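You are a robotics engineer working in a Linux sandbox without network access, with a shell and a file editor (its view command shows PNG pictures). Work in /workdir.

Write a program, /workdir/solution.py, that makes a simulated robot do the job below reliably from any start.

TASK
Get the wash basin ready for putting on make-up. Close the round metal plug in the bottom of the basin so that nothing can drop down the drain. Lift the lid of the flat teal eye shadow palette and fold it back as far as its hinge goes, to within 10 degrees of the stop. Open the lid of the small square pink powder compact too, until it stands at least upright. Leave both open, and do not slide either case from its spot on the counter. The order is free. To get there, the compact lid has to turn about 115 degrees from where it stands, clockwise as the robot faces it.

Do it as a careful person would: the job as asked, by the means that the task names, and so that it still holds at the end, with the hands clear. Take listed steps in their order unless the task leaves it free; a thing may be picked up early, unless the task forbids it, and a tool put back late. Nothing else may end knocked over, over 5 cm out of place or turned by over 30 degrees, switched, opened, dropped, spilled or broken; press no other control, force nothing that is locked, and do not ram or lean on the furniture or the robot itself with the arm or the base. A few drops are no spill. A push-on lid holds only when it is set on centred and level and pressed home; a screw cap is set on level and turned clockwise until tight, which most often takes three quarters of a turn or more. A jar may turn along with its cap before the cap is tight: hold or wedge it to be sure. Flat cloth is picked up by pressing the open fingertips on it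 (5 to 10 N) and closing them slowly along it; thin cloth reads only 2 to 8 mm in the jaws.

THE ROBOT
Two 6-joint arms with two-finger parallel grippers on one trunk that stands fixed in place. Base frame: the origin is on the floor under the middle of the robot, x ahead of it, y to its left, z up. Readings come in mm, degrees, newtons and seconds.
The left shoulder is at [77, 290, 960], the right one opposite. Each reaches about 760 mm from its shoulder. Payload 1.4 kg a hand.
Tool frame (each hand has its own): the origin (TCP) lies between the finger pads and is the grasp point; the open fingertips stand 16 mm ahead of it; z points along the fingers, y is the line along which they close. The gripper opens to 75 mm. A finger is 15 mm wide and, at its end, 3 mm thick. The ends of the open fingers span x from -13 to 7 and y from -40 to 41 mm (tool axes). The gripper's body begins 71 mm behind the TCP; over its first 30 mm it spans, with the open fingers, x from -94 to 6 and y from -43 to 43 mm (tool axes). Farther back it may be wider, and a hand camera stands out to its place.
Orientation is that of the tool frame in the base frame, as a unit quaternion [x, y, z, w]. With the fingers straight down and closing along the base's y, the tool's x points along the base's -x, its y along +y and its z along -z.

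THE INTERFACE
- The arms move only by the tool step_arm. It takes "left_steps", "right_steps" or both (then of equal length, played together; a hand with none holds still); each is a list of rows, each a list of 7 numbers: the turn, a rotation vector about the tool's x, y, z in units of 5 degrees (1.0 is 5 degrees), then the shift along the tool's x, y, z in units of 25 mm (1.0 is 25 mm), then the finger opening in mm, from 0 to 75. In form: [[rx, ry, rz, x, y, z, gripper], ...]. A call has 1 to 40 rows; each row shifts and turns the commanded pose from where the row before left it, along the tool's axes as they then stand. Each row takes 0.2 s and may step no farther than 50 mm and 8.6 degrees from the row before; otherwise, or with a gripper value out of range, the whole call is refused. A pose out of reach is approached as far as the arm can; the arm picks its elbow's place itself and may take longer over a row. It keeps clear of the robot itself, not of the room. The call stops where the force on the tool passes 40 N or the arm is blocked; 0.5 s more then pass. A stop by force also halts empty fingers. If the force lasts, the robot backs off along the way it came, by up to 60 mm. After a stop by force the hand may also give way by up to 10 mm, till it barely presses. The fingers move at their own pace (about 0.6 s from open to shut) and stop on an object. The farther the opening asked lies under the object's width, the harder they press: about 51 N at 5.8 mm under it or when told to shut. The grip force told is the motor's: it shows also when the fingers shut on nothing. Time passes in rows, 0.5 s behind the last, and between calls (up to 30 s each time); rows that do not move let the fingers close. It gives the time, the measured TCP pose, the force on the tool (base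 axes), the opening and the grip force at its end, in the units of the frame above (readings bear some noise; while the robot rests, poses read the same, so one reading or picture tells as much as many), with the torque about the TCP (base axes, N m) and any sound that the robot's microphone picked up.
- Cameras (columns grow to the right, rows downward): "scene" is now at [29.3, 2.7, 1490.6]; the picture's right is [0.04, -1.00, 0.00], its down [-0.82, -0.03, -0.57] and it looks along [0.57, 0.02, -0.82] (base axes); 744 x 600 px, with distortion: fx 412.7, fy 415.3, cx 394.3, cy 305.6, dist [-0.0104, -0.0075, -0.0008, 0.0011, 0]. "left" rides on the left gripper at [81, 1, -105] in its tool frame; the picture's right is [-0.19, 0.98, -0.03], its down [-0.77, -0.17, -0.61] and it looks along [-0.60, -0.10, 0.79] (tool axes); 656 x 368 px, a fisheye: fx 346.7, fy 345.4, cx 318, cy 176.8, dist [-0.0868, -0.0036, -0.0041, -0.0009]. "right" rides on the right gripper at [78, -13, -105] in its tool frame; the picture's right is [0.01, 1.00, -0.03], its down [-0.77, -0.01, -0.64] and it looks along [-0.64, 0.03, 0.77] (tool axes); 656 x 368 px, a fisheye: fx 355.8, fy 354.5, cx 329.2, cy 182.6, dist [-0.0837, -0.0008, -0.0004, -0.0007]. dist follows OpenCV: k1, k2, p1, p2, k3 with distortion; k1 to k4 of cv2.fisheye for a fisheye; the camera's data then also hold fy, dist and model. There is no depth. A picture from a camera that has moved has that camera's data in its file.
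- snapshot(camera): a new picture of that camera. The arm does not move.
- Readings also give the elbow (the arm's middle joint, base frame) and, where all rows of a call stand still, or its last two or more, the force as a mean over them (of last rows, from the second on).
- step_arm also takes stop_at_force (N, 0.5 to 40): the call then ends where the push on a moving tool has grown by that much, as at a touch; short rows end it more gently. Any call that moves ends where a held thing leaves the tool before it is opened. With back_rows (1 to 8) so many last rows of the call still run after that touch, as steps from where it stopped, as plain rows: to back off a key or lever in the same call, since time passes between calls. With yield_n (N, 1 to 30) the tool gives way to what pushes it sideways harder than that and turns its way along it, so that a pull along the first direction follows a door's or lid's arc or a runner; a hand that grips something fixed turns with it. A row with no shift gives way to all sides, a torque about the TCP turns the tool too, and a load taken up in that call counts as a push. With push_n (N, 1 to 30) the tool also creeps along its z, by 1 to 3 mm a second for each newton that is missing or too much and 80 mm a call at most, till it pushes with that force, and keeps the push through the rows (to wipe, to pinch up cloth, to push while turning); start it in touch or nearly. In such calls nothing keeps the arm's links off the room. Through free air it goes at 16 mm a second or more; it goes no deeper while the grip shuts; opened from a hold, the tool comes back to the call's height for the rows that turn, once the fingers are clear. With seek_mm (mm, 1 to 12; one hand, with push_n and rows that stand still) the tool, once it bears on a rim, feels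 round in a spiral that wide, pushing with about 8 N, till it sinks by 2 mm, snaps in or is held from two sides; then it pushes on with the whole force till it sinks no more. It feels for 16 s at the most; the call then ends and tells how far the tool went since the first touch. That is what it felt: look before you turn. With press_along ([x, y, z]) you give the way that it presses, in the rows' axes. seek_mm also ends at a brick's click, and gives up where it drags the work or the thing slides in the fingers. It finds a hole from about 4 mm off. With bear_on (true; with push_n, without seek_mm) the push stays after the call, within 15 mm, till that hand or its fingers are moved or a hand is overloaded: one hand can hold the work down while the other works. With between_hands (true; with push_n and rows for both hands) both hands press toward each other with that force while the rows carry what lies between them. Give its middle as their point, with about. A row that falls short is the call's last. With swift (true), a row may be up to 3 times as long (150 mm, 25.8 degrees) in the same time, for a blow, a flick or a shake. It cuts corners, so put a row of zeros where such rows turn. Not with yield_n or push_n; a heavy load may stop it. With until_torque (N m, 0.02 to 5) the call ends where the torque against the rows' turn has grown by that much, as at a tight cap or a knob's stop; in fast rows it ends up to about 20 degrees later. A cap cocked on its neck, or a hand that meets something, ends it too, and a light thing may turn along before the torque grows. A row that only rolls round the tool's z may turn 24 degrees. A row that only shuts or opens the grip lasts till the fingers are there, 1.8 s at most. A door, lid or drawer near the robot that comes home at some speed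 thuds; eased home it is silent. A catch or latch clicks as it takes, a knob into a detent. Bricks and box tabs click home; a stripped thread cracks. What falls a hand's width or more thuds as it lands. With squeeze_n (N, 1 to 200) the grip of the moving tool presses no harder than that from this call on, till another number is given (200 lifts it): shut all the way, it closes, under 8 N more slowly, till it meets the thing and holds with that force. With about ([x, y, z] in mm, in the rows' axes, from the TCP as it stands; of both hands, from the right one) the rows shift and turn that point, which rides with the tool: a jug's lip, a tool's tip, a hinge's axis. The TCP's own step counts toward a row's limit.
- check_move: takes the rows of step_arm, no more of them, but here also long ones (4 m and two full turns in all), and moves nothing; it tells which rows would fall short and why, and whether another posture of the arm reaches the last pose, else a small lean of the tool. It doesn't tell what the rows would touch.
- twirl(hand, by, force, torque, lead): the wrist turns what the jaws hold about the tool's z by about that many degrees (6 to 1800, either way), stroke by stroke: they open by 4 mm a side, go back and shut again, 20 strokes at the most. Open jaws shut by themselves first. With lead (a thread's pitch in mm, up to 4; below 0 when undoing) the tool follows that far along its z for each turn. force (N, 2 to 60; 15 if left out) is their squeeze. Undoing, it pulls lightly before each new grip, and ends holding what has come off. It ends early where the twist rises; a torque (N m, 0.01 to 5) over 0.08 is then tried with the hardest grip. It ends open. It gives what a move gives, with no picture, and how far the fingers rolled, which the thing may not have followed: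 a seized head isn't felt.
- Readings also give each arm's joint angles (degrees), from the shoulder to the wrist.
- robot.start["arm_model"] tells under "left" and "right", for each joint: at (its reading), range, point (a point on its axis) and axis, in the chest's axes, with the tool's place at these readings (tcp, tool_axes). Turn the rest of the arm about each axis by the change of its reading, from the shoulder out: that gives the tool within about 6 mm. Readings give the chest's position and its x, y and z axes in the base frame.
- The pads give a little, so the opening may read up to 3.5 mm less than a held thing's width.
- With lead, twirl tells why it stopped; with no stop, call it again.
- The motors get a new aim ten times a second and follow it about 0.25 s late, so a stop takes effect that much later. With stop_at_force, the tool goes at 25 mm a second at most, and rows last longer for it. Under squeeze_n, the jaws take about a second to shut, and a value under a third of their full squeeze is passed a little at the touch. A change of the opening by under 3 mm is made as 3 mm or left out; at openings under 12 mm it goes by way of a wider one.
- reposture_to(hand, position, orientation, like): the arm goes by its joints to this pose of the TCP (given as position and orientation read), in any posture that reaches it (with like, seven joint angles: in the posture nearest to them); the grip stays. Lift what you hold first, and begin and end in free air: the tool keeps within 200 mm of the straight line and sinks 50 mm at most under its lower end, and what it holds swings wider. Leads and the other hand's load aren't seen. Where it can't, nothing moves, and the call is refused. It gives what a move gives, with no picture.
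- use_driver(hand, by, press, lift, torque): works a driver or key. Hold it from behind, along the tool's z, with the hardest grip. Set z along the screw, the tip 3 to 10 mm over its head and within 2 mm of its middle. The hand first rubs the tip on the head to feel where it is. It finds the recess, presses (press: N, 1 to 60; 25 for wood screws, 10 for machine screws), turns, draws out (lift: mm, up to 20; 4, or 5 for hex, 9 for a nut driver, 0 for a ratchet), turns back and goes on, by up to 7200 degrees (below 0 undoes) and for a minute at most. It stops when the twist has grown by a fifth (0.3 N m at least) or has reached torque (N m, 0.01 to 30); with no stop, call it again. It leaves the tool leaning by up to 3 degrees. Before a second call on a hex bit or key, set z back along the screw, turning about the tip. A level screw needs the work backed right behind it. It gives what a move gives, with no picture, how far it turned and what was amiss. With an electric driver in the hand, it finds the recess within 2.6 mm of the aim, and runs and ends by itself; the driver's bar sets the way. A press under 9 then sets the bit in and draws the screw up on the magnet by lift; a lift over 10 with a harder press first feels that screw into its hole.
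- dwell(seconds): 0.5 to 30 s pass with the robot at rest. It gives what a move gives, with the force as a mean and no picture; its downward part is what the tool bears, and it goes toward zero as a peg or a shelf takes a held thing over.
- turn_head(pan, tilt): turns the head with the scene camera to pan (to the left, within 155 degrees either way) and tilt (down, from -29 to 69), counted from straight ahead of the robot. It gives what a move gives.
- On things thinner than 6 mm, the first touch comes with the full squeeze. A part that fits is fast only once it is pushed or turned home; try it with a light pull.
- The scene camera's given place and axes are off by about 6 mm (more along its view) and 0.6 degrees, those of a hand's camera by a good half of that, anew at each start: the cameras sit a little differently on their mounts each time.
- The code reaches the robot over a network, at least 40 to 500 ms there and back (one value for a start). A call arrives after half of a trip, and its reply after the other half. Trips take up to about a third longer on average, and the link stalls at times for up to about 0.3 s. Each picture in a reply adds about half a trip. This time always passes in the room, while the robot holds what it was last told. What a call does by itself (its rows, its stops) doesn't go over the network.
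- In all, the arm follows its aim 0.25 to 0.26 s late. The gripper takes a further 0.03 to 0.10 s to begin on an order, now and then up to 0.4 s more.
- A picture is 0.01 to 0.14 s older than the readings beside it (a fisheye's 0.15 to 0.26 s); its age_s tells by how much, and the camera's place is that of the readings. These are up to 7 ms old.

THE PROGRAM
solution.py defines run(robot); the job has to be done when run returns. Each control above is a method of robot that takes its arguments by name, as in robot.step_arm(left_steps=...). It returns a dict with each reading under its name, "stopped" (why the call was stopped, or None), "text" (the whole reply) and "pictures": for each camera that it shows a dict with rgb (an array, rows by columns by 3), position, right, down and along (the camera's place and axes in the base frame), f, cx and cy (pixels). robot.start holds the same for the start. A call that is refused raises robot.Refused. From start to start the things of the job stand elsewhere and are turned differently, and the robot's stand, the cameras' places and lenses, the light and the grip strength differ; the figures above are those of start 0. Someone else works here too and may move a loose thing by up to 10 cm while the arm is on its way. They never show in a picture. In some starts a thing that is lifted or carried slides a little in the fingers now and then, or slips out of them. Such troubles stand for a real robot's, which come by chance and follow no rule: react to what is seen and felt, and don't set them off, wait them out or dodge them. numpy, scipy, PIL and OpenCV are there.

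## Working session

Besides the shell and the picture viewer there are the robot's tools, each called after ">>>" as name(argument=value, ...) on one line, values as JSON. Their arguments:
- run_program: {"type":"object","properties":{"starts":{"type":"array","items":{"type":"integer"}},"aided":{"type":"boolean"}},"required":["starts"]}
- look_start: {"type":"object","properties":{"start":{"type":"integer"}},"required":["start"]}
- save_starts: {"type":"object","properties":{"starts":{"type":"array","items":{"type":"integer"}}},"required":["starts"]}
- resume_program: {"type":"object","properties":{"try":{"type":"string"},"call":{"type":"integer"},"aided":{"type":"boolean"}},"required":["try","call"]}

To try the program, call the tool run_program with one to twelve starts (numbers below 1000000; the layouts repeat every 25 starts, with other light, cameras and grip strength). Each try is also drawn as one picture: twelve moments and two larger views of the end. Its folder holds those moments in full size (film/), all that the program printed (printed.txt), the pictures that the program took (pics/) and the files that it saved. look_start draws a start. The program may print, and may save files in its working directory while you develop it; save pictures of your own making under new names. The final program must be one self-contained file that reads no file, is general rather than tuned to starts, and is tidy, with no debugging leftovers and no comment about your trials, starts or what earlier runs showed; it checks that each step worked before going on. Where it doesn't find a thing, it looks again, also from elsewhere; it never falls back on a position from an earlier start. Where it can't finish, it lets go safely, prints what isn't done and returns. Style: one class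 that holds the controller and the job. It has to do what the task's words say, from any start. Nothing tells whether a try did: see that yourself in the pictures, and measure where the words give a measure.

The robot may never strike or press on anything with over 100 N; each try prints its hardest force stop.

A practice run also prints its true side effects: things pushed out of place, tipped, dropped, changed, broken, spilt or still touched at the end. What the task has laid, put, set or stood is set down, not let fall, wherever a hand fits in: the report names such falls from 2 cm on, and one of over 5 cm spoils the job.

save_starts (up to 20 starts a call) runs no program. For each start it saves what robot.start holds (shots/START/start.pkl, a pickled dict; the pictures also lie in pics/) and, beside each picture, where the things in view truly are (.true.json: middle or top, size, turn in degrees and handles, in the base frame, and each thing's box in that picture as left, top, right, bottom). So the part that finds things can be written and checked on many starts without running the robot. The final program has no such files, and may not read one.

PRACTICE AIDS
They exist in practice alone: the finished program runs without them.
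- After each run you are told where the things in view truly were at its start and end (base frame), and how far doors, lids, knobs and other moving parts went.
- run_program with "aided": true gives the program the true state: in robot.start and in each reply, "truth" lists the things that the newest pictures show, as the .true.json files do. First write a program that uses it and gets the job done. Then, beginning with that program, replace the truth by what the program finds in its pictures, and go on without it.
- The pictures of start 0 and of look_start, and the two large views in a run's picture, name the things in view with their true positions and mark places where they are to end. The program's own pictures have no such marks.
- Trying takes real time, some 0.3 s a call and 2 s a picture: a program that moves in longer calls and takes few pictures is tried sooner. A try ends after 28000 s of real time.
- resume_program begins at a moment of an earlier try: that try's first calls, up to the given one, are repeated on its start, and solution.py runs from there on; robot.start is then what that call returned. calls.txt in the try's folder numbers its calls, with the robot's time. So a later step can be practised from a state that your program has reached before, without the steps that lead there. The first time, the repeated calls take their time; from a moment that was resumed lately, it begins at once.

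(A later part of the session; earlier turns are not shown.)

>>> run_program(starts=[54,73,42], aided=true)

```text
start 54: the program ran to its end; ended at 310 s after 209 calls; force stops 0; side effects: none; picture: runs/091_start54/film.png
truly, at the start (base frame, mm): basin stopper middle [586.0, -1.0, 710.0], slid to 14.0 (shut 0.0, open 14.0); compact lid middle [631.0, 307.0, 824.0], turned to -0.0 degrees (shut 0.0, open 115.0); compact lid middle [320.0, -63.0, 822.0], turned to -0.0 degrees (shut 0.0, open 115.0); framed picture middle [230.0, -708.0, 930.0], turned -130.0 degrees; powder compact middle [320.0, -62.0, 813.0], turned -5.0 degrees; body lotion bottle middle [179.0, -653.0, 849.0], turned -142.0 degrees; sprayer trigger middle [316.0, -438.0, 695.0], turned to -0.0 degrees (shut 0.0, open 9.0); bidet sprayer middle [349.0, -453.0, 674.0], turned 140.0 degrees; flush lever middle [193.0, -456.0, 695.0], turned to -0.0 degrees (shut 0.0, open 32.0); bath soap box middle [573.0, -279.0, 1065.0], turned -130.0 degrees; soap pump middle [527.0, -197.0, 982.0], slid to -0.0 (shut 0.0, open 12.0); soap bottle middle [524.0, -204.0, 885.0], turned -150.0 degrees; tip-out tray middle [458.0, 160.0, 675.0], turned to -0.0 degrees (shut 0.0, open 40.0); tank lid middle [166.0, -664.0, 748.0], turned 140.0 degrees; small rubber duck middle [609.0, -221.0, 1068.0], turned -160.0 degrees; eye shadow palette middle [631.0, 307.0, 814.0], turned 149.0 degrees
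truly, at the end (base frame, mm): basin stopper middle [586.0, -1.0, 710.0], slid to 14.0 (shut 0.0, open 14.0); compact lid middle [605.0, 258.0, 854.0], turned to 112.5 degrees (shut 0.0, open 115.0); compact lid middle [320.0, -63.0, 822.0], turned to -0.0 degrees (shut 0.0, open 115.0); bathroom light switch middle [594.0, 426.0, 1212.0], turned to 50.0 degrees (shut 0.0, open 50.0); fan switch middle [634.0, 392.0, 1203.0], turned to -0.0 degrees (shut 0.0, open 50.0); toothbrush middle [656.0, -214.0, 1140.0], turned -40.0 degrees; bath soap box middle [573.0, -279.0, 1065.0], turned -130.0 degrees; small rubber duck middle [609.0, -221.0, 1068.0], turned -160.0 degrees; right mirror door middle [533.0, -259.0, 1738.0], slid to 0.0 (shut 0.0, open 225.0); soap pump middle [527.0, -197.0, 982.0], slid to -0.0 (shut 0.0, open 12.0)
truly, parts that move: basin stopper slides from 0 (shut) to 14 (open) mm: 14 at the start, 14 to 14 on the way, 14 at the end; compact lid turns from 0 (shut) to 115 (open) degrees: -0 at the start, -0 to -0 on the way, -0 at the end; compact lid turns from 0 (shut) to 115 (open) degrees: -0 at the start, -0 to -0 on the way, -0 at the end; sprayer trigger turns from 0 (shut) to 9 (open) degrees: -0 at the start, -0 to -0 on the way, -0 at the end; flush lever turns from 0 (shut) to 32 (open) degrees: -0 at the start, -0 to -0 on the way, -0 at the end; soap pump slides from 0 (shut) to 12 (open) mm: -0 at the start, -0 to -0 on the way, -0 at the end; tip-out tray turns from 0 (shut) to 40 (open) degrees: -0 at the start, -0 to -0 on the way, -0 at the end; bathroom light switch turns from 0 (shut) to 50 (open) degrees: 50 at the start, 50 to 50 on the way, 50 at the end

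start 73: the program ran to its end; ended at 368 s after 234 calls; force stops 0; side effects: palette was pushed out of place; picture: runs/091_start73/film.png
truly, at the start (base frame, mm): basin stopper middle [700.0, 42.0, 709.0], slid to 14.0 (shut 0.0, open 14.0); compact lid middle [638.0, 289.0, 824.0], turned to -0.0 degrees (shut 0.0, open 115.0); compact lid middle [705.0, -204.0, 821.0], turned to -0.0 degrees (shut 0.0, open 115.0); bathroom light switch middle [456.0, 392.0, 1211.0], turned to 50.0 degrees (shut 0.0, open 50.0); tip-out tray middle [501.0, 97.0, 673.0], turned to -0.0 degrees (shut 0.0, open 40.0); fan switch middle [508.0, 388.0, 1201.0], turned to -0.0 degrees (shut 0.0, open 50.0); eye shadow palette middle [639.0, 289.0, 814.0], turned -72.0 degrees
truly, at the end (base frame, mm): basin stopper middle [700.0, 42.0, 709.0], slid to 14.0 (shut 0.0, open 14.0); compact lid middle [687.0, 133.0, 725.0], turned to -0.0 degrees (shut 0.0, open 115.0); compact lid middle [705.0, -204.0, 821.0], turned to -0.0 degrees (shut 0.0, open 115.0); bathroom light switch middle [456.0, 392.0, 1211.0], turned to 50.0 degrees (shut 0.0, open 50.0); fan switch middle [508.0, 388.0, 1201.0], turned to -0.0 degrees (shut 0.0, open 50.0)
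truly, parts that move: basin stopper slides from 0 (shut) to 14 (open) mm: 14 at the start, 14 to 14 on the way, 14 at the end; compact lid turns from 0 (shut) to 115 (open) degrees: -0 at the start, -0 to -0 on the way, -0 at the end; compact lid turns from 0 (shut) to 115 (open) degrees: -0 at the start, -0 to -0 on the way, -0 at the end; bathroom light switch turns from 0 (shut) to 50 (open) degrees: 50 at the start, 50 to 50 on the way, 50 at the end; tip-out tray turns from 0 (shut) to 40 (open) degrees: -0 at the start, -0 to -0 on the way, -0 at the end; fan switch turns from 0 (shut) to 50 (open) degrees: -0 at the start, -0 to -0 on the way, -0 at the end; compact lid turns from 0 (shut) to 115 (open) degrees: -0 at the start, -0 to -0 on the way, -0 at the end; hot basin tap turns from 0 (shut) to 120 (open) degrees: 0 at the start, 0 to 0 on the way, 0 at the end

start 42: the program ran to its end; ended at 237 s after 160 calls; force stops 0; side effects: none; picture: runs/091_start42/film.png
truly, at the start (base frame, mm): basin stopper middle [489.0, 391.0, 705.0], slid to 14.0 (shut 0.0, open 14.0); compact lid middle [364.0, 652.0, 817.0], turned to -0.0 degrees (shut 0.0, open 115.0); compact lid middle [334.0, 196.0, 818.0], turned to -0.0 degrees (shut 0.0, open 115.0); powder compact middle [335.0, 196.0, 808.0], turned -96.0 degrees; tip-out tray middle [285.0, 423.0, 669.0], turned to -0.0 degrees (shut 0.0, open 40.0); eye shadow palette middle [364.0, 652.0, 808.0], turned -118.0 degrees; fan switch middle [258.0, 714.0, 1198.0], turned to -0.0 degrees (shut 0.0, open 50.0); bathroom light switch middle [207.0, 712.0, 1207.0], turned to 50.0 degrees (shut 0.0, open 50.0); soap pump middle [639.0, 196.0, 977.0], slid to -0.0 (shut 0.0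, open 12.0); soap bottle middle [637.0, 188.0, 879.0], turned -131.0 degrees; hot basin tap middle [641.0, 424.0, 851.0], turned to 0.0 degrees (shut 0.0, open 120.0); cold basin tap middle [644.0, 314.0, 851.0], turned to 0.0 degrees (shut 0.0, open 120.0); drain lift rod middle [660.0, 369.0, 874.0], slid to -0.0 (shut 0.0, open 20.0); bath soap box middle [667.0, 177.0, 1059.0], turned -88.0 degrees; small rubber duck middle [654.0, 244.0, 1063.0], turned -118.0 degrees; flush lever middle [505.0, -209.0, 689.0], turned to -0.0 degrees (shut 0.0, open 32.0)
truly, at the end (base frame, mm): basin stopper middle [489.0, 391.0, 705.0], slid to 14.0 (shut 0.0, open 14.0); compact lid middle [413.0, 633.0, 845.0], turned to 115.0 degrees (shut 0.0, open 115.0); compact lid middle [334.0, 196.0, 818.0], turned to -0.0 degrees (shut 0.0, open 115.0); toothbrush middle [684.0, 281.0, 1134.0], turned 2.0 degrees; small rubber duck middle [654.0, 244.0, 1063.0], turned -118.0 degrees; bath soap box middle [667.0, 177.0, 1059.0], turned -88.0 degrees
truly, parts that move: basin stopper slides from 0 (shut) to 14 (open) mm: 14 at the start, 14 to 14 on the way, 14 at the end; compact lid turns from 0 (shut) to 115 (open) degrees: -0 at the start, -0 to -0 on the way, -0 at the end; compact lid turns from 0 (shut) to 115 (open) degrees: -0 at the start, -0 to -0 on the way, -0 at the end; tip-out tray turns from 0 (shut) to 40 (open) degrees: -0 at the start, -0 to -0 on the way, -0 at the end; fan switch turns from 0 (shut) to 50 (open) degrees: -0 at the start, -0 to -0 on the way, -0 at the end; bathroom light switch turns from 0 (shut) to 50 (open) degrees: 50 at the start, 50 to 50 on the way, 50 at the end; soap pump slides from 0 (shut) to 12 (open) mm: -0 at the start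, -0 to -0 on the way, -0 at the end; hot basin tap turns from 0 (shut) to 120 (open) degrees: 0 at the start, 0 to 0 on the way, 0 at the end
```

```bash
cd /workdir && dev/tr 091_start54;dev/tr 091_start42;  dev/tr 091_start73 all | sed -n '/MARK palette/,$p' | cut -c1-110 | awk '/TAKE/{t=1} t||!/ sup /' | head -70
```

```text
== runs/091_start54 209 310.3 s step_arm
ROOM [-4.   3.4 -7. ] 0.0
SETTING (0, 10, -1) 119 24
DOWN palette 119
SEEN palette lid 117 [5. 2.] 4.0 true 112 off [ 2. -3.  0.] yaw -0
== runs/091_start42 160 236.9 s step_arm
ROOM [ 8.2 24.2 -2. ] 0.8
SETTING (0, 30, -1) 119 22
DOWN palette 119
SEEN palette lid 115 [3. 8.] -0.0 true 115 off [1. 6. 0.] yaw -0
MARK palette 17 8.8
AT [0. 0.] 0.0 true -0 off [0. 0. 0.] yaw 0
  PLAN 49 cost 29 [-56.  38.] to [14.  8.] 25.0
AT [0. 0.] 0.0 true -0 off [0. 0. 0.] yaw 0
  PLAN -59 cost 24 [-56. -38.] to [-19.  -1.] -30.0
AT [-13.   9.] -31.0 true -0 off [-13.   9.   0.] yaw -31
  PLAN -29.0 cost 21 [21. 38.] to [4. 8.] -46.0
AT [7. 8.] -44.0 true -0 off [6. 7. 1.] yaw -44
  PLAN -14.0 cost 11 [-56. -38.] to [-1. 13.] -58.0
TAKE palette left [-30.    0.3  15.3] [ 69.5   0.  -71.9] score 10.0
100 l sup 0.98 k1.080 L0 [-83.7  -3.7  71.8] y [  0  56 -11] 75.0 -0.0
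103 l sup 0.99 k1.080 L0 [-89.1  11.7  64.3] y [  0  56 -11] 75.0 -0.0
105 l sup 0.97 k1.080 L0 [-52.8   9.1  52.1] y [  0  56 -11] 75.0 -0.0
107 l sup 0.96 k1.080 L0 [-32.5   7.6  41.3] y [  0  56 -11] 75.0 -0.0
110 l sup 0.72 k1.080 L0 [-29.7   7.6  23.4] y [  0  56 -11] 75.0 -0.0
114 l sup 0.73 k1.080 L0 [-29.4   2.7  22.5] y [  0  56 -13] 75.0 -0.0
118 l sup 0.42 k1.080 L0 [-30.3  -0.7  20.3] y [ 2 57 -7] 75.0 -0.0
122 l sup 0.58 k1.080 L0 [-29.8   1.8  20.8] y [ 4 57 -6] 75.0 -0.0
126 l sup 0.77 k1.080 L0 [-30.6   1.8  17.8] y [  3  56 -11] 75.0 -0.0
130 l sup 0.68 k1.080 L0 [-42.7   4.1  24. ] y [  0  56 -12] 75.0 -0.0
134 l sup 0.66 k1.080 L0 [-34.3  -4.1  37.3] y [ 2 55 17] 75.0 -0.0
136 l sup 0.66 k1.080 L0 [-32.8  -2.8  29.1] y [ 3 55 16] 75.0 -0.0
140 l sup 0.42 k1.080 L0 [-24.8  -1.5  21.6] y [ 0 57  5] 75.0 -0.0
142 l sup 0.49 k1.080 L0 [-20.3   0.   19.3] y [-1 57  7] 75.0 -0.0
146 l sup 0.57 k1.080 L0 [-31.    2.8  29.5] y [ 0 57 -4] 75.0 -0.0
148 l sup 0.76 k1.080 L0 [-29.2   2.6  29.3] y [ 0 57 -4] 75.0 -0.0
152 l sup 0.50 k1.080 L0 [-19.1   2.3  25.9] y [-1 57 -4] 75.0 0.0
154 l sup 0.55 k1.080 L0 [-18.8   2.3  24.8] y [-1 57 -4] 75.0 0.0
158 l sup 0.86 k1.080 L0 [-30.2   5.6  26.1] y [-6 57 -5] 75.0 -0.0
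162 l sup 0.93 k1.080 L0 [-30.8   7.9  43. ] y [  0  56 -11] 75.0 -0.0
166 l sup 0.64 k1.080 L0 [-31.5   9.6  21.3] y [  1  56 -11] 75.0 -0.0
170 l sup 0.70 k1.080 L0 [-30.5   1.8  24.3] y [  2  56 -10] 75.0 -0.0
174 l sup 0.53 k1.080 L0 [-31.6   1.3  19.8] y [ 3 57 -9] 75.0 -0.0
178 l sup 0.48 k1.080 L0 [-28.6  -1.9  20.3] y [ 3 57 -6] 75.0 -0.0
182 l sup 0.80 k1.080 L0 [-31.3   1.3  20.6] y [ 3 57 -8] 75.0 -0.0
186 l sup 0.75 k1.080 L0 [-37.4   0.9  23.2] y [  0  56 -10] 75.0 -0.0
190 l sup 0.72 k1.080 L0 [-30.1   4.4  23.9] y [  0  56 -12] 75.0 -0.0
192 l sup 0.00 k1.080 L0 [-32.8  -5.3   8. ] y [  1  55 -15] 75.0 -0.0
196 l sup 0.00 k1.080 L0 [-28.1  -8.8  27.9] y [ 0 57 -7] 75.0 -0.0
198 l sup 0.00 k1.080 L0 [-26.4 -12.   23. ] y [ 1 57 -7] 75.0 -0.0
202 l sup 0.00 k1.080 L0 [-26.8  -8.7  24.8] y [ 0 57 -8] 75.0 -0.0
204 l sup 0.00 k1.080 L0 [-26.7 -11.3  21.6] y [ 1 57 -8] 75.0 -0.0
Trying again: palette, as the left fingers don't get round the palette.
MARK palette 208 338.1
Trying again: palette, as the palette is nowhere to be seen.
MARK palette 221 352.6
Not done: palette, as the palette is nowhere to be seen.
```

```bash
cd /workdir && wc -l src/*.py && cat src/a_head.py src/b_view.py
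```

```text
  137 src/a_head.py
  381 src/b_view.py
  153 src/b_ways.py
  249 src/c_robot.py
   94 src/d_job.py
   87 src/dbg.py
  284 src/e_case.py
   54 src/f_plug.py
  205 src/g_run.py
 1644 total
"""Closes the basin's plug and opens the eye shadow palette and the powder compact.

Lengths are in mm, angles in degrees, poses are 4 x 4 matrices. A case's frame lies in the middle
of its underside: x along the hinge, y toward the tab, z up.
"""
from functools import cache
from itertools import accumulate, product
from types import SimpleNamespace

import cv2
import numpy as np
from scipy.optimize import least_squares
from scipy.spatial.transform import Rotation

X, Y, Z = np.eye(3)
ORIGIN = np.zeros(3)
HANDS = ("left", "right")
OTHER = {"left": "right", "right": "left"}
MIRROR = {"left": -1, "right": 1}
JOINT_RANGE = np.array([[-148, 173], [-88, 118], [2, 175], [-88, 88], [2, 178], [-118, 118]], float)
STRAIGHT_ELBOW = 13.8
JOINT_PLAY = np.array([0.17, 0.75, 0.18, 0.1, 0.06, 0.15])  # half the dead band that friction makes
JOINT_STIFFNESS = np.array([80, 80, 80, 10, 10, 10]) * 1000.0  # N mm per radian
MOST_LEAD = np.array([1.8, 2.6, 3, 2.8, 2, 2])
PARKED = np.array([12, -32, 97, 10, 70, 0.0])
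TIP, EYE = np.array([0, 0, 16.0]), np.array([85, 0, -108.0])
# Spheres (x, y, z, radius) round the gripper's body, the wrist and the camera, in the tool frame.
HAND_SPHERES = np.array([[x, y, z, 14] for x, z in ((-76, -72), (-8, -48), (-16, -76)) for y in (-46, 46)]
                        + [[-44, 0, -122, 32], [-44, 0, -166, 42], [42, 0, -112, 16], [*EYE, 22]], float)
FINGER_SPHERES = np.array([[x, y, z, r] for x, z, r in ((-3, 2, 14), (-22, -32, 24)) for y in (-38, 38)], float)
SHUT_FINGERS = np.array([[x, y * (3 + back / 10), 16 - back]
                         for back in range(0, 40, 2) for x in (6, -5 - 0.92 * back) for y in (-1, 1)])
FINGER_SHAPE = np.array([[6, 0, 16], [-5, 0, 16], [-85, 0, -71], [6, 0, -71.0]])


def unit(v):
    return np.asarray(v, float) / np.linalg.norm(v, axis=-1, keepdims=True)


def pose(position=ORIGIN, rotation=np.eye(3)):
    result = np.eye(4)
    result[:3, :3], result[:3, 3] = rotation, position
    return result


def turn(axis, degrees, about=ORIGIN):
    rotation = Rotation.from_rotvec(unit(axis) * np.radians(degrees)).as_matrix()
    return pose(about - rotation @ about, rotation)


def axes(z, x):
    """Rotation with this z axis and an x axis as near as can be to the one given."""
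    z = unit(z)
    x = unit(x - z * (x @ z))
    return np.column_stack([x, np.cross(z, x), z])


def apply(frame, points):
    return np.asarray(points, float) @ frame[:3, :3].T + frame[:3, 3]


def inverse(frame):
    return pose(-frame[:3, :3].T @ frame[:3, 3], frame[:3, :3].T)


def twist(frame):
    """The rotation vector of a pose, in degrees."""
    return np.degrees(Rotation.from_matrix(frame[:3, :3]).as_rotvec())


def nudge(x, about=ORIGIN):
    """Pose that turns by the rotation vector x[3:6] about a point and shifts by x[:3]."""
    rotation = Rotation.from_rotvec(np.radians(x[3:6])).as_matrix()
    return pose(x[:3] + about - rotation @ about, rotation)


def spin(index, radians):
    """Rotation about the x, y or z axis."""
    c, s = np.cos(radians), np.sin(radians)
    i, j = (index + 1) % 3, (index + 2) % 3
    result = np.eye(3)
    result[i, i], result[j, j], result[j, i], result[i, j] = c, c, s, -s
    return result


def from_box(points, low, high):
    return np.linalg.norm(np.maximum(0, np.maximum(np.subtract(low, points), points - high)), axis=-1)


def sphere_gap(first, second):
    return (np.linalg.norm(first[0][:, None] - second[0], axis=-1) - first[1][:, None] - second[1]).min()


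WRIST_TO_TOOL = pose([166.3, 0, -44], spin(1, np.pi / 2))


def shoulder(hand):
    return np.array([60, -300 * MIRROR[hand], 960.0])


def chain(hand, joints):
    """Forward kinematics: the tool's pose, and a point on and the axis of each joint."""
    s, q = MIRROR[hand], np.radians(joints)
    links = (([0, 0, 0], 2, s, 0), ([20, 0, 0], 1, 1, 0), ([0, 0, 264], 1, 1, np.pi / 2),
             ([245, 0, 60], 1, 1, 0), ([74, 0, 0], 2, -s, np.pi / 2), ([0, 0, 0], 0, s, 0))
    point, rotation, points, directions = shoulder(hand), np.eye(3), [], []
    for angle, (offset, index, sign, zero) in zip(q, links):
        point = point + rotation @ offset
        points.append(point)
        directions.append(sign * rotation[:, index])
        rotation = rotation @ spin(index, sign * (angle - zero))
    return pose(point, rotation) @ WRIST_TO_TOOL, np.array(points), np.array(directions)


def joints_for(hand, tool):
    """Inverse kinematics; the farther a pose lies out of reach, the more the elbow comes out overstretched."""
    s, wrist = MIRROR[hand], tool @ inverse(WRIST_TO_TOOL)
    w = wrist[:3, 3] - shoulder(hand)
    yaw = np.arctan2(w[1], w[0])
    local = spin(2, -yaw) @ wrist[:3, :3]
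    pitch, swing = np.arctan2(-local[2, 0], local[0, 0]), np.arcsin(np.clip(local[1, 0], -1, 1))
    rest = (spin(1, pitch) @ spin(2, swing)).T @ local
    out, up = np.hypot(w[0], w[1]) - 20 - 74 * np.cos(pitch), w[2] + 74 * np.sin(pitch)
    upper, fore = 264, np.hypot(245, 60)
    cosine = (out ** 2 + up ** 2 - upper ** 2 - fore ** 2) / (2 * upper * fore)
    bend = np.arccos(max(cosine, -1)) if cosine < 1 else -min(np.arccosh(cosine), 1.5)
    lift = np.arctan2(out, up) - np.arctan2(fore * np.sin(bend), upper + fore * np.cos(bend))
    elbow = bend + np.arctan2(60, 245)
    return np.degrees([s * yaw, lift, elbow, pitch - lift - elbow + np.pi / 2, np.pi / 2 - s * swing,
                       s * np.arctan2(rest[2, 1], rest[1, 1])])


def jacobian(hand, joints, point):
    """Motion of a tool point (mm per radian) and turn of the tool, for each joint."""
    tool, points, directions = chain(hand, joints)
    return np.vstack([np.cross(directions, apply(tool, point) - points).T, directions.T])


def project(view, points):
    """Pixels of points that are given in the camera's frame."""
    x, y, z = np.moveaxis(np.asarray(points, float), -1, 0)
    d = view.dist
    if view.fisheye:
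        radius = np.hypot(x, y) + 1e-9
        angle = np.arctan2(radius, z)
        gain = angle * np.polyval([*d[::-1], 1], np.minimum(angle, 1.3) ** 2) / radius
        u, v = x * gain, y * gain
    else:
        a, b = x / z, y / z
        r2 = a * a + b * b
        gain = 1 + r2 * (d[0] + r2 * (d[1] + r2 * d[4]))
        u = a * gain + 2 * d[2] * a * b + d[3] * (r2 + 2 * a * a)
        v = b * gain + 2 * d[3] * a * b + d[2] * (r2 + 2 * b * b)
    return np.stack([u, v], -1) * view.matrix[[0, 1], [0, 1]] + view.matrix[:2, 2]


def sample(image, pixels):
    pixels = np.asarray(pixels, np.float32)
    return cv2.remap(image, pixels[..., 0], pixels[..., 1], cv2.INTER_LINEAR, borderMode=cv2.BORDER_REPLICATE)


CASE_SIZE = {"palette": (130, 70), "compact": (60, 55)}
SHADED_RIM = {"palette": 1.033, "compact": 1.0}  # from afar, the dark sides hardly count to the size
STOP = 115
BASE_TOP, HINGE_HEIGHT, LID_TOP, TAB_LENGTH = 11, 11.7, 19, 3
SIDE_WALL = 346  # to the left of the plug
USUAL_COUNTER_HEIGHT, PLUG_DEPTH, PLUG_TRAVEL, FLANGE_RADIUS, CAP_RADIUS = 800, 113, 14, 28.3, 17.9

# How far a case's place, turn and lid may be from where they are expected.
FAR, NEAR, ON_COUNTER = map(np.diag, ([15, 15, 15, 4, 4, 4, 5], [4, 4, 4, 1.5, 1.5, 1.5, 1.5], [12, 12, 0, 0, 0, 6, 5]))


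def tint(view, kind):
    """How teal or how pink each pixel is, whatever its brightness."""
    r, g, b = np.moveaxis(np.log(cv2.GaussianBlur(view.rgb, (0, 0), 0.7) + 12), -1, 0)
    return 1.5 * r + 0.7 * b - 2.2 * g if kind == "compact" else 0.85 * g + 0.15 * b - r


def rounded_box(width, depth, bottom, top, radius=2.5):
    angles = np.radians([0, 30, 60, 90])
    ball = np.array([[np.cos(e) * np.cos(a), np.cos(e) * np.sin(a), np.sin(e)] for e in angles[:3] for a in angles] + [Z])
    corner = np.array([width, depth, top - bottom]) / 2 + radius * (ball - 1)
    return np.vstack([corner * signs for signs in product((-1, 1), repeat=3)]) + Z * (top + bottom) / 2


def hinge(case):
    return np.array([0, -CASE_SIZE[case.kind][1] / 2, HINGE_HEIGHT]) * case.scale


def lid_swing(case, angle):
    """The lid's motion from shut, in the case's frame."""
    return turn(X, angle, hinge(case))


def with_lid(case, angle):
    """The case opened to another angle. The base stays where it is, unless a hand holds the lid."""
    by_lid = hasattr(case, "grip") and case.grip.part != "base"
    return changed(case, lid=angle, frame=case.frame @ lid_swing(case, (case.lid - angle) * by_lid))


def case_pixels(view, case, points):
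    """Pixels of points of the unscaled, shut case; those above the base ride on the lid."""
    scaled = points * case.scale
    placed = np.where(points[..., 2:] > BASE_TOP + 0.1, apply(lid_swing(case, case.lid), scaled), scaled)
    return project(view, apply(inverse(view.camera) @ case.frame, placed))


def outline(view, case, count=120):
    """Points of the case on its outline in a view, with their pixels and outward normals."""
    spans = [(0, BASE_TOP), (HINGE_HEIGHT, LID_TOP)] if case.lid else [(0, LID_TOP)]
    parts = []
    for span in spans:
        box = rounded_box(*CASE_SIZE[case.kind], *span)
        placed = apply(lid_swing(case, case.lid * (span[0] > 0)), box * case.scale)
        seen = apply(inverse(view.camera) @ case.frame, placed)
        seen = seen @ axes(seen.mean(0), X)
        flat = (1000 * seen[:, :2] / seen[:, 2:]).astype(np.float32)
        ring = cv2.convexHull(flat, returnPoints=False)[:, 0]
        ring = np.r_[ring, ring[0]]
        length = np.r_[0, np.cumsum(np.linalg.norm(np.diff(flat[ring], axis=0), axis=1))]
        stations = np.linspace(0, length[-1], count, endpoint=False)
        k = np.searchsorted(length, stations, "right") - 1
        edge = box[ring[k + 1]] - box[ring[k]]
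        points = box[ring[k]] + edge * ((stations - length[k]) / np.diff(length)[k])[:, None]
        pixels = case_pixels(view, case, points)
        normals = unit(case_pixels(view, case, points + 1e-3 * edge) - pixels) @ [[0, -1], [1, 0]]
        parts.append((points, pixels, normals * np.sign(((pixels - pixels.mean(0)) * normals).sum())))
    if len(parts) == 2:
        shapes = [part[1].astype(np.float32) for part in parts[::-1]]
        free = [np.array([cv2.pointPolygonTest(shape, tuple(p), True) < -2 for p in part[1].tolist()])
                for part, shape in zip(parts, shapes)]
        if np.sum(free) > 20:
            parts = [[item[keep] for item in part] for part, keep in zip(parts, free)]
    return [np.vstack(items) for items in zip(*parts)]


def varied(case, change):
    """The case shifted and turned along its own axes by change[:6], its lid, unless it is shut, by change[6]."""
    lid = np.clip(case.lid + change[6], 0, STOP + 2) if case.lid else 0
    return changed(case, frame=case.frame @ nudge(change, Z * BASE_TOP), lid=lid)


def match_case(view, case, spread, any_lid=False):
    """The case shifted, turned and opened until it covers as much of its own colour and as little else as can be."""
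    def slab(outer, inner):
        ring, half = np.array([[-1, -1], [1, -1], [1, 1], [-1, 1]]), np.array(CASE_SIZE[case.kind]) / 2
        return case.scale * np.vstack([np.c_[ring * (half - rim), [z] * 4] for rim, z in ((0, outer), (0, inner), (3, inner))])

    sight, size = apply(inverse(view.camera) @ case.frame, Z * BASE_TOP), 200
    gaze = axes(sight, X)
    focal = size / 2 * np.linalg.norm(sight) / (CASE_SIZE[case.kind][0] / 2 + 75)
    pixels = project(view, np.dstack([*(np.mgrid[:size, :size][::-1] - size / 2), np.full((size, size), focal)]) @ gaze.T)
    shade = tint(view, case.kind)
    shade -= np.median(shade)
    lit = np.clip((cv2.blur(view.rgb.max(-1), (3, 3)) - 35) / 30 + 3 * np.maximum(0, shade - 0.4), 0.05, 1)
    votes = sample(np.clip((shade - 0.22) / 0.12, -1, 1) * lit, pixels) * (np.abs(pixels / shade.shape[::-1] - 0.5) < 0.5).all(-1)
    worth = np.stack([0 * votes, votes, np.clip(votes, -0.03, 0.9)]).reshape(3, -1)  # ground, paint, mirror or powder
    slabs, to_gaze = (slab(0, BASE_TOP), slab(LID_TOP, HINGE_HEIGHT)), inverse(view.camera @ pose(ORIGIN, gaze))

    def score(trial):
        canvas = np.zeros((size, size), np.uint8)
        frames = to_gaze @ trial.frame, to_gaze @ trial.frame @ lid_swing(trial, trial.lid)
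        base_first = sum(frame[:3, 2] @ apply(frames[0], hinge(case)) for frame in frames) < 0
        for index in (0, 1) if base_first else (1, 0):
            points = apply(frames[index], slabs[index])
            flat = np.int32(16 * (focal * points[:, :2] / np.maximum(points[:, 2:], 20) + size / 2))
            cv2.fillConvexPoly(canvas, cv2.convexHull(flat[:8]), 1, shift=4)
            if (points[4] - points[0]) @ points[4] < 0:
                cv2.fillConvexPoly(canvas, flat[8:], 2, shift=4)
        covered = np.flatnonzero(canvas)
        return worth[canvas.ravel()[covered], covered].sum() / 20

    def search(start, spread):
        mean, scatter = np.zeros(7), np.eye(7)
        for _ in range(20):
            best = np.array(sorted(chance.multivariate_normal(mean, scatter, 50),
                                   key=lambda x: x @ x / 2 - score(varied(start, spread @ x)))[:10])
            mean, scatter = best.mean(0), 0.6 * scatter + 0.04 * (best - mean).T @ (best - mean)
        return varied(start, spread @ mean)

    chance = np.random.default_rng(0)
    found = search(case, spread)
    if any_lid:
        starts = [found] + [search(with_lid(case, lid), spread) for lid in (0, 50, 100)]
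        starts = [max((with_lid(start, lid) for lid in range(0, STOP + 1, 2)), key=score) for start in starts]
        other = max((search(start, np.minimum(spread, 2.5)) for start in starts), key=score)
        found = other if score(other) > 1.12 * score(found) else found
    return changed(found, lid=found.lid * (found.lid > 6))


def case_mask(view, kind, centre, radius):
    """The case-coloured patch near a pixel, and the tint that parts it from its ground."""
    shade = tint(view, kind)
    smooth = cv2.GaussianBlur(shade, (0, 0), 2.5 if view.fisheye else 1.2)
    rows, columns = np.indices(shade.shape)
    near = np.hypot(columns - centre[0], rows - centre[1]) < radius
    if near.sum() < 500:
        return None, 0
    ground, peak = np.percentile(smooth, 50), smooth[near].max()
    if peak - ground < 0.2:
        return None, 0
    _, labels = cv2.connectedComponents((smooth > ground + min(0.55 * (peak - ground), 0.4)).astype(np.uint8))
    mask = labels == 1 + np.argmax(np.bincount(labels[near])[1:])
    return mask, ground + min(0.6 * (np.median(shade[mask]) - ground), 0.36)


def find_edges(view, shade, level, pixels, normals, reach):
    """How far along each normal the case's colour ends, and which of these edges can be trusted."""
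    steps = np.arange(-reach - 4, reach + 4.1, 0.5)
    probes = pixels[:, None] + normals[:, None] * steps[:, None]
    profile = sample(shade, probes)
    gathered = np.cumsum(np.clip((profile - level) / 0.1, -0.5, 1), 1)
    best = np.argmax(gathered - np.minimum.accumulate(gathered, 1), 1)
    valid = (best >= 8) & (best < len(steps) - 9)
    window = np.clip(best, 8, len(steps) - 10)[:, None] + np.arange(-6, 10)
    tints = np.take_along_axis(profile, window, 1)
    colours = np.take_along_axis(sample(view.rgb, probes), window[..., None], 1)
    inner, outer = tints[:, :3].mean(1), tints[:, -3:].mean(1)
    paint, ground = colours[:, 1:5].mean(1), unit(colours[:, -3:].mean(1) + 0.1)
    own = paint - ground * (paint * ground).sum(1)[:, None]
    share = np.clip((colours[:, 3:-3] * own[:, None]).sum(-1) / ((own ** 2).sum(1)[:, None] + 0.1), 0, 1)
    offsets = steps[window[:, 3]] + 0.5 * share.sum(1)
    found = pixels + normals * offsets[:, None]
    valid &= (inner - outer > 0.15) & (found > 4).all(1) & (found < np.array(shade.shape[::-1]) - 5).all(1)
    dark = colours[:, -3:].max((1, 2)) < 0.55 * colours[:, :3].max((1, 2))
    return offsets, valid & ~(dark & (reach > 5))


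def fit_case(view, case, spread, reaches):
    """The case moved until its outline matches the view; support is the share that then does."""
    pixels = outline(view, case)[1]
    mask, level = case_mask(view, case.kind, pixels.mean(0), np.ptp(pixels, axis=0).max() / 2 + 12)
    shade = tint(view, case.kind)
    level = min(level, np.median(shade) + 0.24) if case.lid else level

    def moved(x):
        return varied(case, spread @ x)

    x, misses = np.zeros(7), np.array([np.inf])
    for reach in reaches if mask is not None else ():
        points, pixels, normals = outline(view, moved(x))
        offsets, valid = find_edges(view, shade, level, pixels, normals, reach)
        points, normals, found = points[valid], normals[valid], (pixels + normals * offsets[:, None])[valid]

        def gaps(x):
            return ((case_pixels(view, moved(x), points) - found) * normals).sum(1)

        def cost(x):
            scaled = gaps(x) / max(0.7, reach / 8)
            return np.r_[np.sign(scaled) * np.sqrt(np.log1p(scaled ** 2)), x]

        x = least_squares(cost, x, max_nfev=25, xtol=1e-4, ftol=1e-4).x
        shown = ((pixels > 4) & (pixels < np.array(shade.shape[::-1]) - 5)).all(1).sum()
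        misses = np.r_[np.abs(gaps(x)), np.full(max(0, max(shown, len(pixels) // 2) - len(points)), np.inf)]
    return changed(moved(x), support=np.mean(misses < 1.5), miss=np.minimum(misses, 2).mean())


def changed(thing, **news):
    return SimpleNamespace(**{**vars(thing), **news})


def pixels_of(view, points):
    return project(view, apply(inverse(view.camera), points))


def plan_view(view, image, centre, half, step):
    """An image redrawn as seen from above on the level of a point, and the place of each pixel."""
    span = np.arange(-half, half + step / 2, step)
    places = np.stack(np.meshgrid(span, span, [0.0]), -1)[:, :, 0] + centre
    return sample(image, pixels_of(view, places)), places


def spot_case(view, kind, level):
    """Finds a shut case in the head's view on a counter of about this height, or None."""
    width, depth = CASE_SIZE[kind]
    shade, places = plan_view(view, tint(view, kind), [560, 200, level + BASE_TOP], 630, 3)
    pixels = pixels_of(view, places)
    shown = (pixels > 0).all(-1) & (pixels < view.rgb.shape[1::-1]).all(-1) & (np.abs(places[..., 0] - 560) < 320)
    core = cv2.erode(cv2.GaussianBlur(shade, (0, 0), 2.5), np.ones((7, 7)))
    around = cv2.resize(cv2.medianBlur(cv2.resize(shade, None, fx=0.1, fy=0.1, interpolation=cv2.INTER_AREA), 5), shade.shape[::-1])
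    lift = np.where(shown, core - around, 0)
    if lift.max() < 0.2:
        return None
    near = np.linalg.norm(places - places.reshape(-1, 3)[lift.argmax()], axis=-1) < width
    centre = places[near & (lift > lift.max() / 2)].mean(0) - BASE_TOP * Z
    fits = [fit_case(view, SimpleNamespace(kind=kind, scale=1.0, lid=0, frame=pose(centre, spin(2, yaw))),
                     np.diag([40, 40, 40, 0, 0, 25, 0]), (12, 5, 3, 2)) for yaw in np.radians(range(0, 180, 30))]
    best = max(fits, key=lambda fit: fit.support - 0.2 * fit.miss)
    if best.support < 0.8:
        return None
    scale = (view.camera[2, 3] - level) / (view.camera[2, 3] - best.frame[2, 3])
    return changed(rescaled(view, best, scale), scale=min(scale * SHADED_RIM[kind], 1.08))


def rescaled(view, case, scale):
    """The case of another size that looks the same in this view."""
    eye = view.camera[:3, 3]
    return changed(case, scale=scale, frame=pose(eye + (case.frame[:3, 3] - eye) * scale / case.scale, case.frame[:3, :3]))


def tab_evidence(view, case):
    """How much the middle of the front, left, back and right edge stands out as gold."""
    r, g, b = np.moveaxis(np.log(cv2.GaussianBlur(view.rgb, (0, 0), 0.6) + 12), -1, 0)
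    gold, scores = (r + g) / 2 - b, []
    for quarter in range(4):
        edge = CASE_SIZE[case.kind][1 - quarter % 2] / 2
        grid = np.stack(np.meshgrid(np.arange(-20, 20.1), edge + np.arange(-1, 7.1, 0.5), [16.0]), -1)[:, :, 0]
        patch = cv2.blur(sample(gold, case_pixels(view, case, grid @ spin(2, quarter * np.pi / 2).T)), (1, 3))
        middle = np.minimum(patch[:, 14:20].mean(1), patch[:, 21:27].mean(1))
        scores.append(max(0, (middle - np.maximum(patch[:, 2:10].mean(1), patch[:, 31:39].mean(1))).max()))
    return np.array(scores) * ([1, 1, 1, 1] if case.kind == "compact" else [1, 0, 1, 0])


def spot_plug(view, guess, reach):
    """The middle of the grey disc in the bowl near a guessed place, and how clearly it shows."""
    logs, places = plan_view(view, np.log(view.rgb + 12), guess, reach + 44, 1.5)
    r, g, b = np.moveaxis(logs - np.median(logs, (0, 1)), -1, 0)
    grey = np.clip(b - (r + g) / 2 - 2 * np.maximum(0, np.abs(r - g) - 0.15), -0.05, 0.3)
    radius = 1.5 * np.hypot(*np.mgrid[-29:30, -29:30])
    sector = np.floor(np.arctan2(*np.mgrid[-29:30, -29:30]) / np.pi * 4) % 8

    def mean(where):
        return cv2.filter2D(grey, -1, np.float32(where / where.sum()))

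    steps = np.sort([mean((radius > 10) & (radius < 24) & (sector == k)) - mean((radius > 28) & (radius < 42) & (sector == k))
                     for k in range(8)], axis=0)
    score = np.where(np.linalg.norm(places - guess, axis=-1) < reach, steps[:5].mean(0), 0)
    return places.reshape(-1, 3)[score.argmax()], score.max()


def fit_plug(view, guess):
    """The middle of the drain's flange on the level guessed, its seeming size, and how clearly its rim and the cap's show."""
    guess = spot_plug(view, guess, 70)[0]
    light, places = plan_view(view, np.log(view.rgb[..., 2] + 12), guess, 75, 0.5)
    light = cv2.GaussianBlur(light, (0, 0), 1)
    slope = cv2.Scharr(light, -1, 1, 0) + 1j * cv2.Scharr(light, -1, 0, 1)
    grain = slope ** 2 / (np.abs(slope) ** 2 + 0.2)
    offsets = np.tensordot([0.5j, 0.5], np.mgrid[-70:71, -70:71], 1)

    def rim(radius):
        ring = np.maximum(0, 1 - np.abs(np.abs(offsets) - radius) / 0.75)
        kernel = ring / ring.sum() * np.exp(2j * np.angle(offsets))
        return sum(cv2.filter2D(np.float32(part(grain)), -1, np.float32(part(kernel))) for part in (np.real, np.imag))

    eye, best = view.camera[:3, 3], SimpleNamespace(clearness=-np.inf)
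    for scale in np.arange(0.88, 1.15, 0.02):
        flange = np.where(np.linalg.norm(places - guess, axis=-1) < 38, rim(FLANGE_RADIUS * scale), 0)
        centre = places.reshape(-1, 3)[flange.argmax()]
        for height in (0, 3, 7, 11, 13, 15):
            gain = 1 / (1 - scale * height / (eye[2] - guess[2]))
            near = np.linalg.norm((places - eye - gain * (centre - eye))[..., :2], axis=-1) < 1.2
            clearness = flange.max() + rim(CAP_RADIUS * scale * gain)[near].max(initial=0)
            if clearness > best.clearness:
                best = SimpleNamespace(clearness=clearness, centre=centre, scale=scale)
    return best


def cap_drop(before, after, cap):
    """How far the plug's cap, which the first view shows at this point, has gone down in the second."""
    def patch(view, drop):
        light, places = plan_view(view, np.log(cv2.GaussianBlur(view.rgb[..., 2], (0, 0), 0.6) + 12), cap - drop * Z, 14, 1)
        return light[np.linalg.norm((places - cap)[..., :2], axis=-1) < 14]

    return max(np.arange(-3, 20, 0.5), key=lambda drop: np.corrcoef(patch(before, 0), patch(after, drop))[0, 1])


def edge_heading(view, centre):
    """The direction, up to quarter turns, of the level edges round a point, in radians."""
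    light, places = plan_view(view, np.log(view.rgb.mean(-1) + 12), centre, 380, 2.5)
    light = cv2.GaussianBlur(light, (0, 0), 1.2)
    slope = cv2.Scharr(light, -1, 1, 0) + 1j * cv2.Scharr(light, -1, 0, 1)
    keep = (places[..., 0] > 290) & (np.linalg.norm(places - centre, axis=-1) < 380) & (np.abs(slope) > 0.5)
    slope, flat = slope[keep], (places[keep] - centre) @ [1, 1j, 0]
    headings, scores = np.radians(np.arange(0, 180, 0.5)), []
    for heading in headings:
        along = np.abs(np.sin(np.angle(slope) - heading)) < 0.12
        lines = np.bincount(((flat[along] * np.exp(-1j * heading)).real / 5 + 80).astype(int))
        scores.append((lines ** 2.0).sum())
    return headings[np.argmax(np.sqrt(scores[:180]) + np.sqrt(scores[180:]))]


def fingertip_pixel(light, guess, side):
    """The topmost point of the dark finger near a pixel; the finger slants down to the left (side = -1) or to the right."""
    def mean(where):
        return cv2.filter2D(np.log(light + 12), -1, np.float32(where / where.sum()))

    down, out = np.mgrid[-16:17, -16:17] * np.reshape([1, side], (2, 1, 1))
    around = [mean(np.hypot(down - row, out - column) < 3.5) for row, column in ((-5, 0), (1, 10), (1, -10))]
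    wedge = np.min(around, axis=0) - mean((down > 1) & (np.abs(out - 0.45 * down) < 1.5 + 0.15 * down))
    pixels = np.dstack(np.indices(light.shape)[::-1])
    tip = pixels.reshape(-1, 2)[np.where(np.linalg.norm(pixels - guess, axis=-1) < 36, wedge, 0).argmax()]
    grid = tip + np.dstack(np.mgrid[-40:40, -28:28][::-1]) / 4
    patch = sample(cv2.GaussianBlur(light, (0, 0), 0.6), grid)
    dark = patch <= (np.percentile(patch, 4) + np.median(patch[20:32, 12:44])) / 2
    finger = np.logical_and.accumulate(dark.sum(1)[::-1] >= 8)[::-1]
    top = np.argmax(finger)
    return np.array([np.average(grid[0, :, 0], weights=dark[top:top + 12].sum(0) + 1e-9), grid[top, 0, 1]])


def fit_mount(view, light, mount):
    """The camera's pose on the hand, corrected by where the open fingertips show."""
    tips = np.array([[5.5, -39.6, 16], [5.5, 39.6, 16]])
    seen = np.array([fingertip_pixel(light, *guess) for guess in zip(project(view, apply(inverse(mount), tips)), (-1, 1))])

    def moved(x):
        return nudge(x * np.repeat([2.5, 0.3], 3), mount[:3, 3]) @ mount

    def cost(x):
        return np.r_[(project(view, apply(inverse(moved(x)), tips)) - seen).ravel() / 0.4, x]

    return moved(least_squares(cost, np.zeros(6)).x)


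def astride(point, lean, side, up=1, across=Y):
    """Tool pose with the jaws across a level axis and the deepest corner of the fingertips at a point's height."""
    along = np.cross(across, Z)
    rotation = axes(np.sin(np.radians(lean)) * along - up * np.cos(np.radians(lean)) * Z, side * along)
    return pose(point - rotation @ TIP + up * 5.5 * abs(rotation[2, 0]) * Z, rotation)
```

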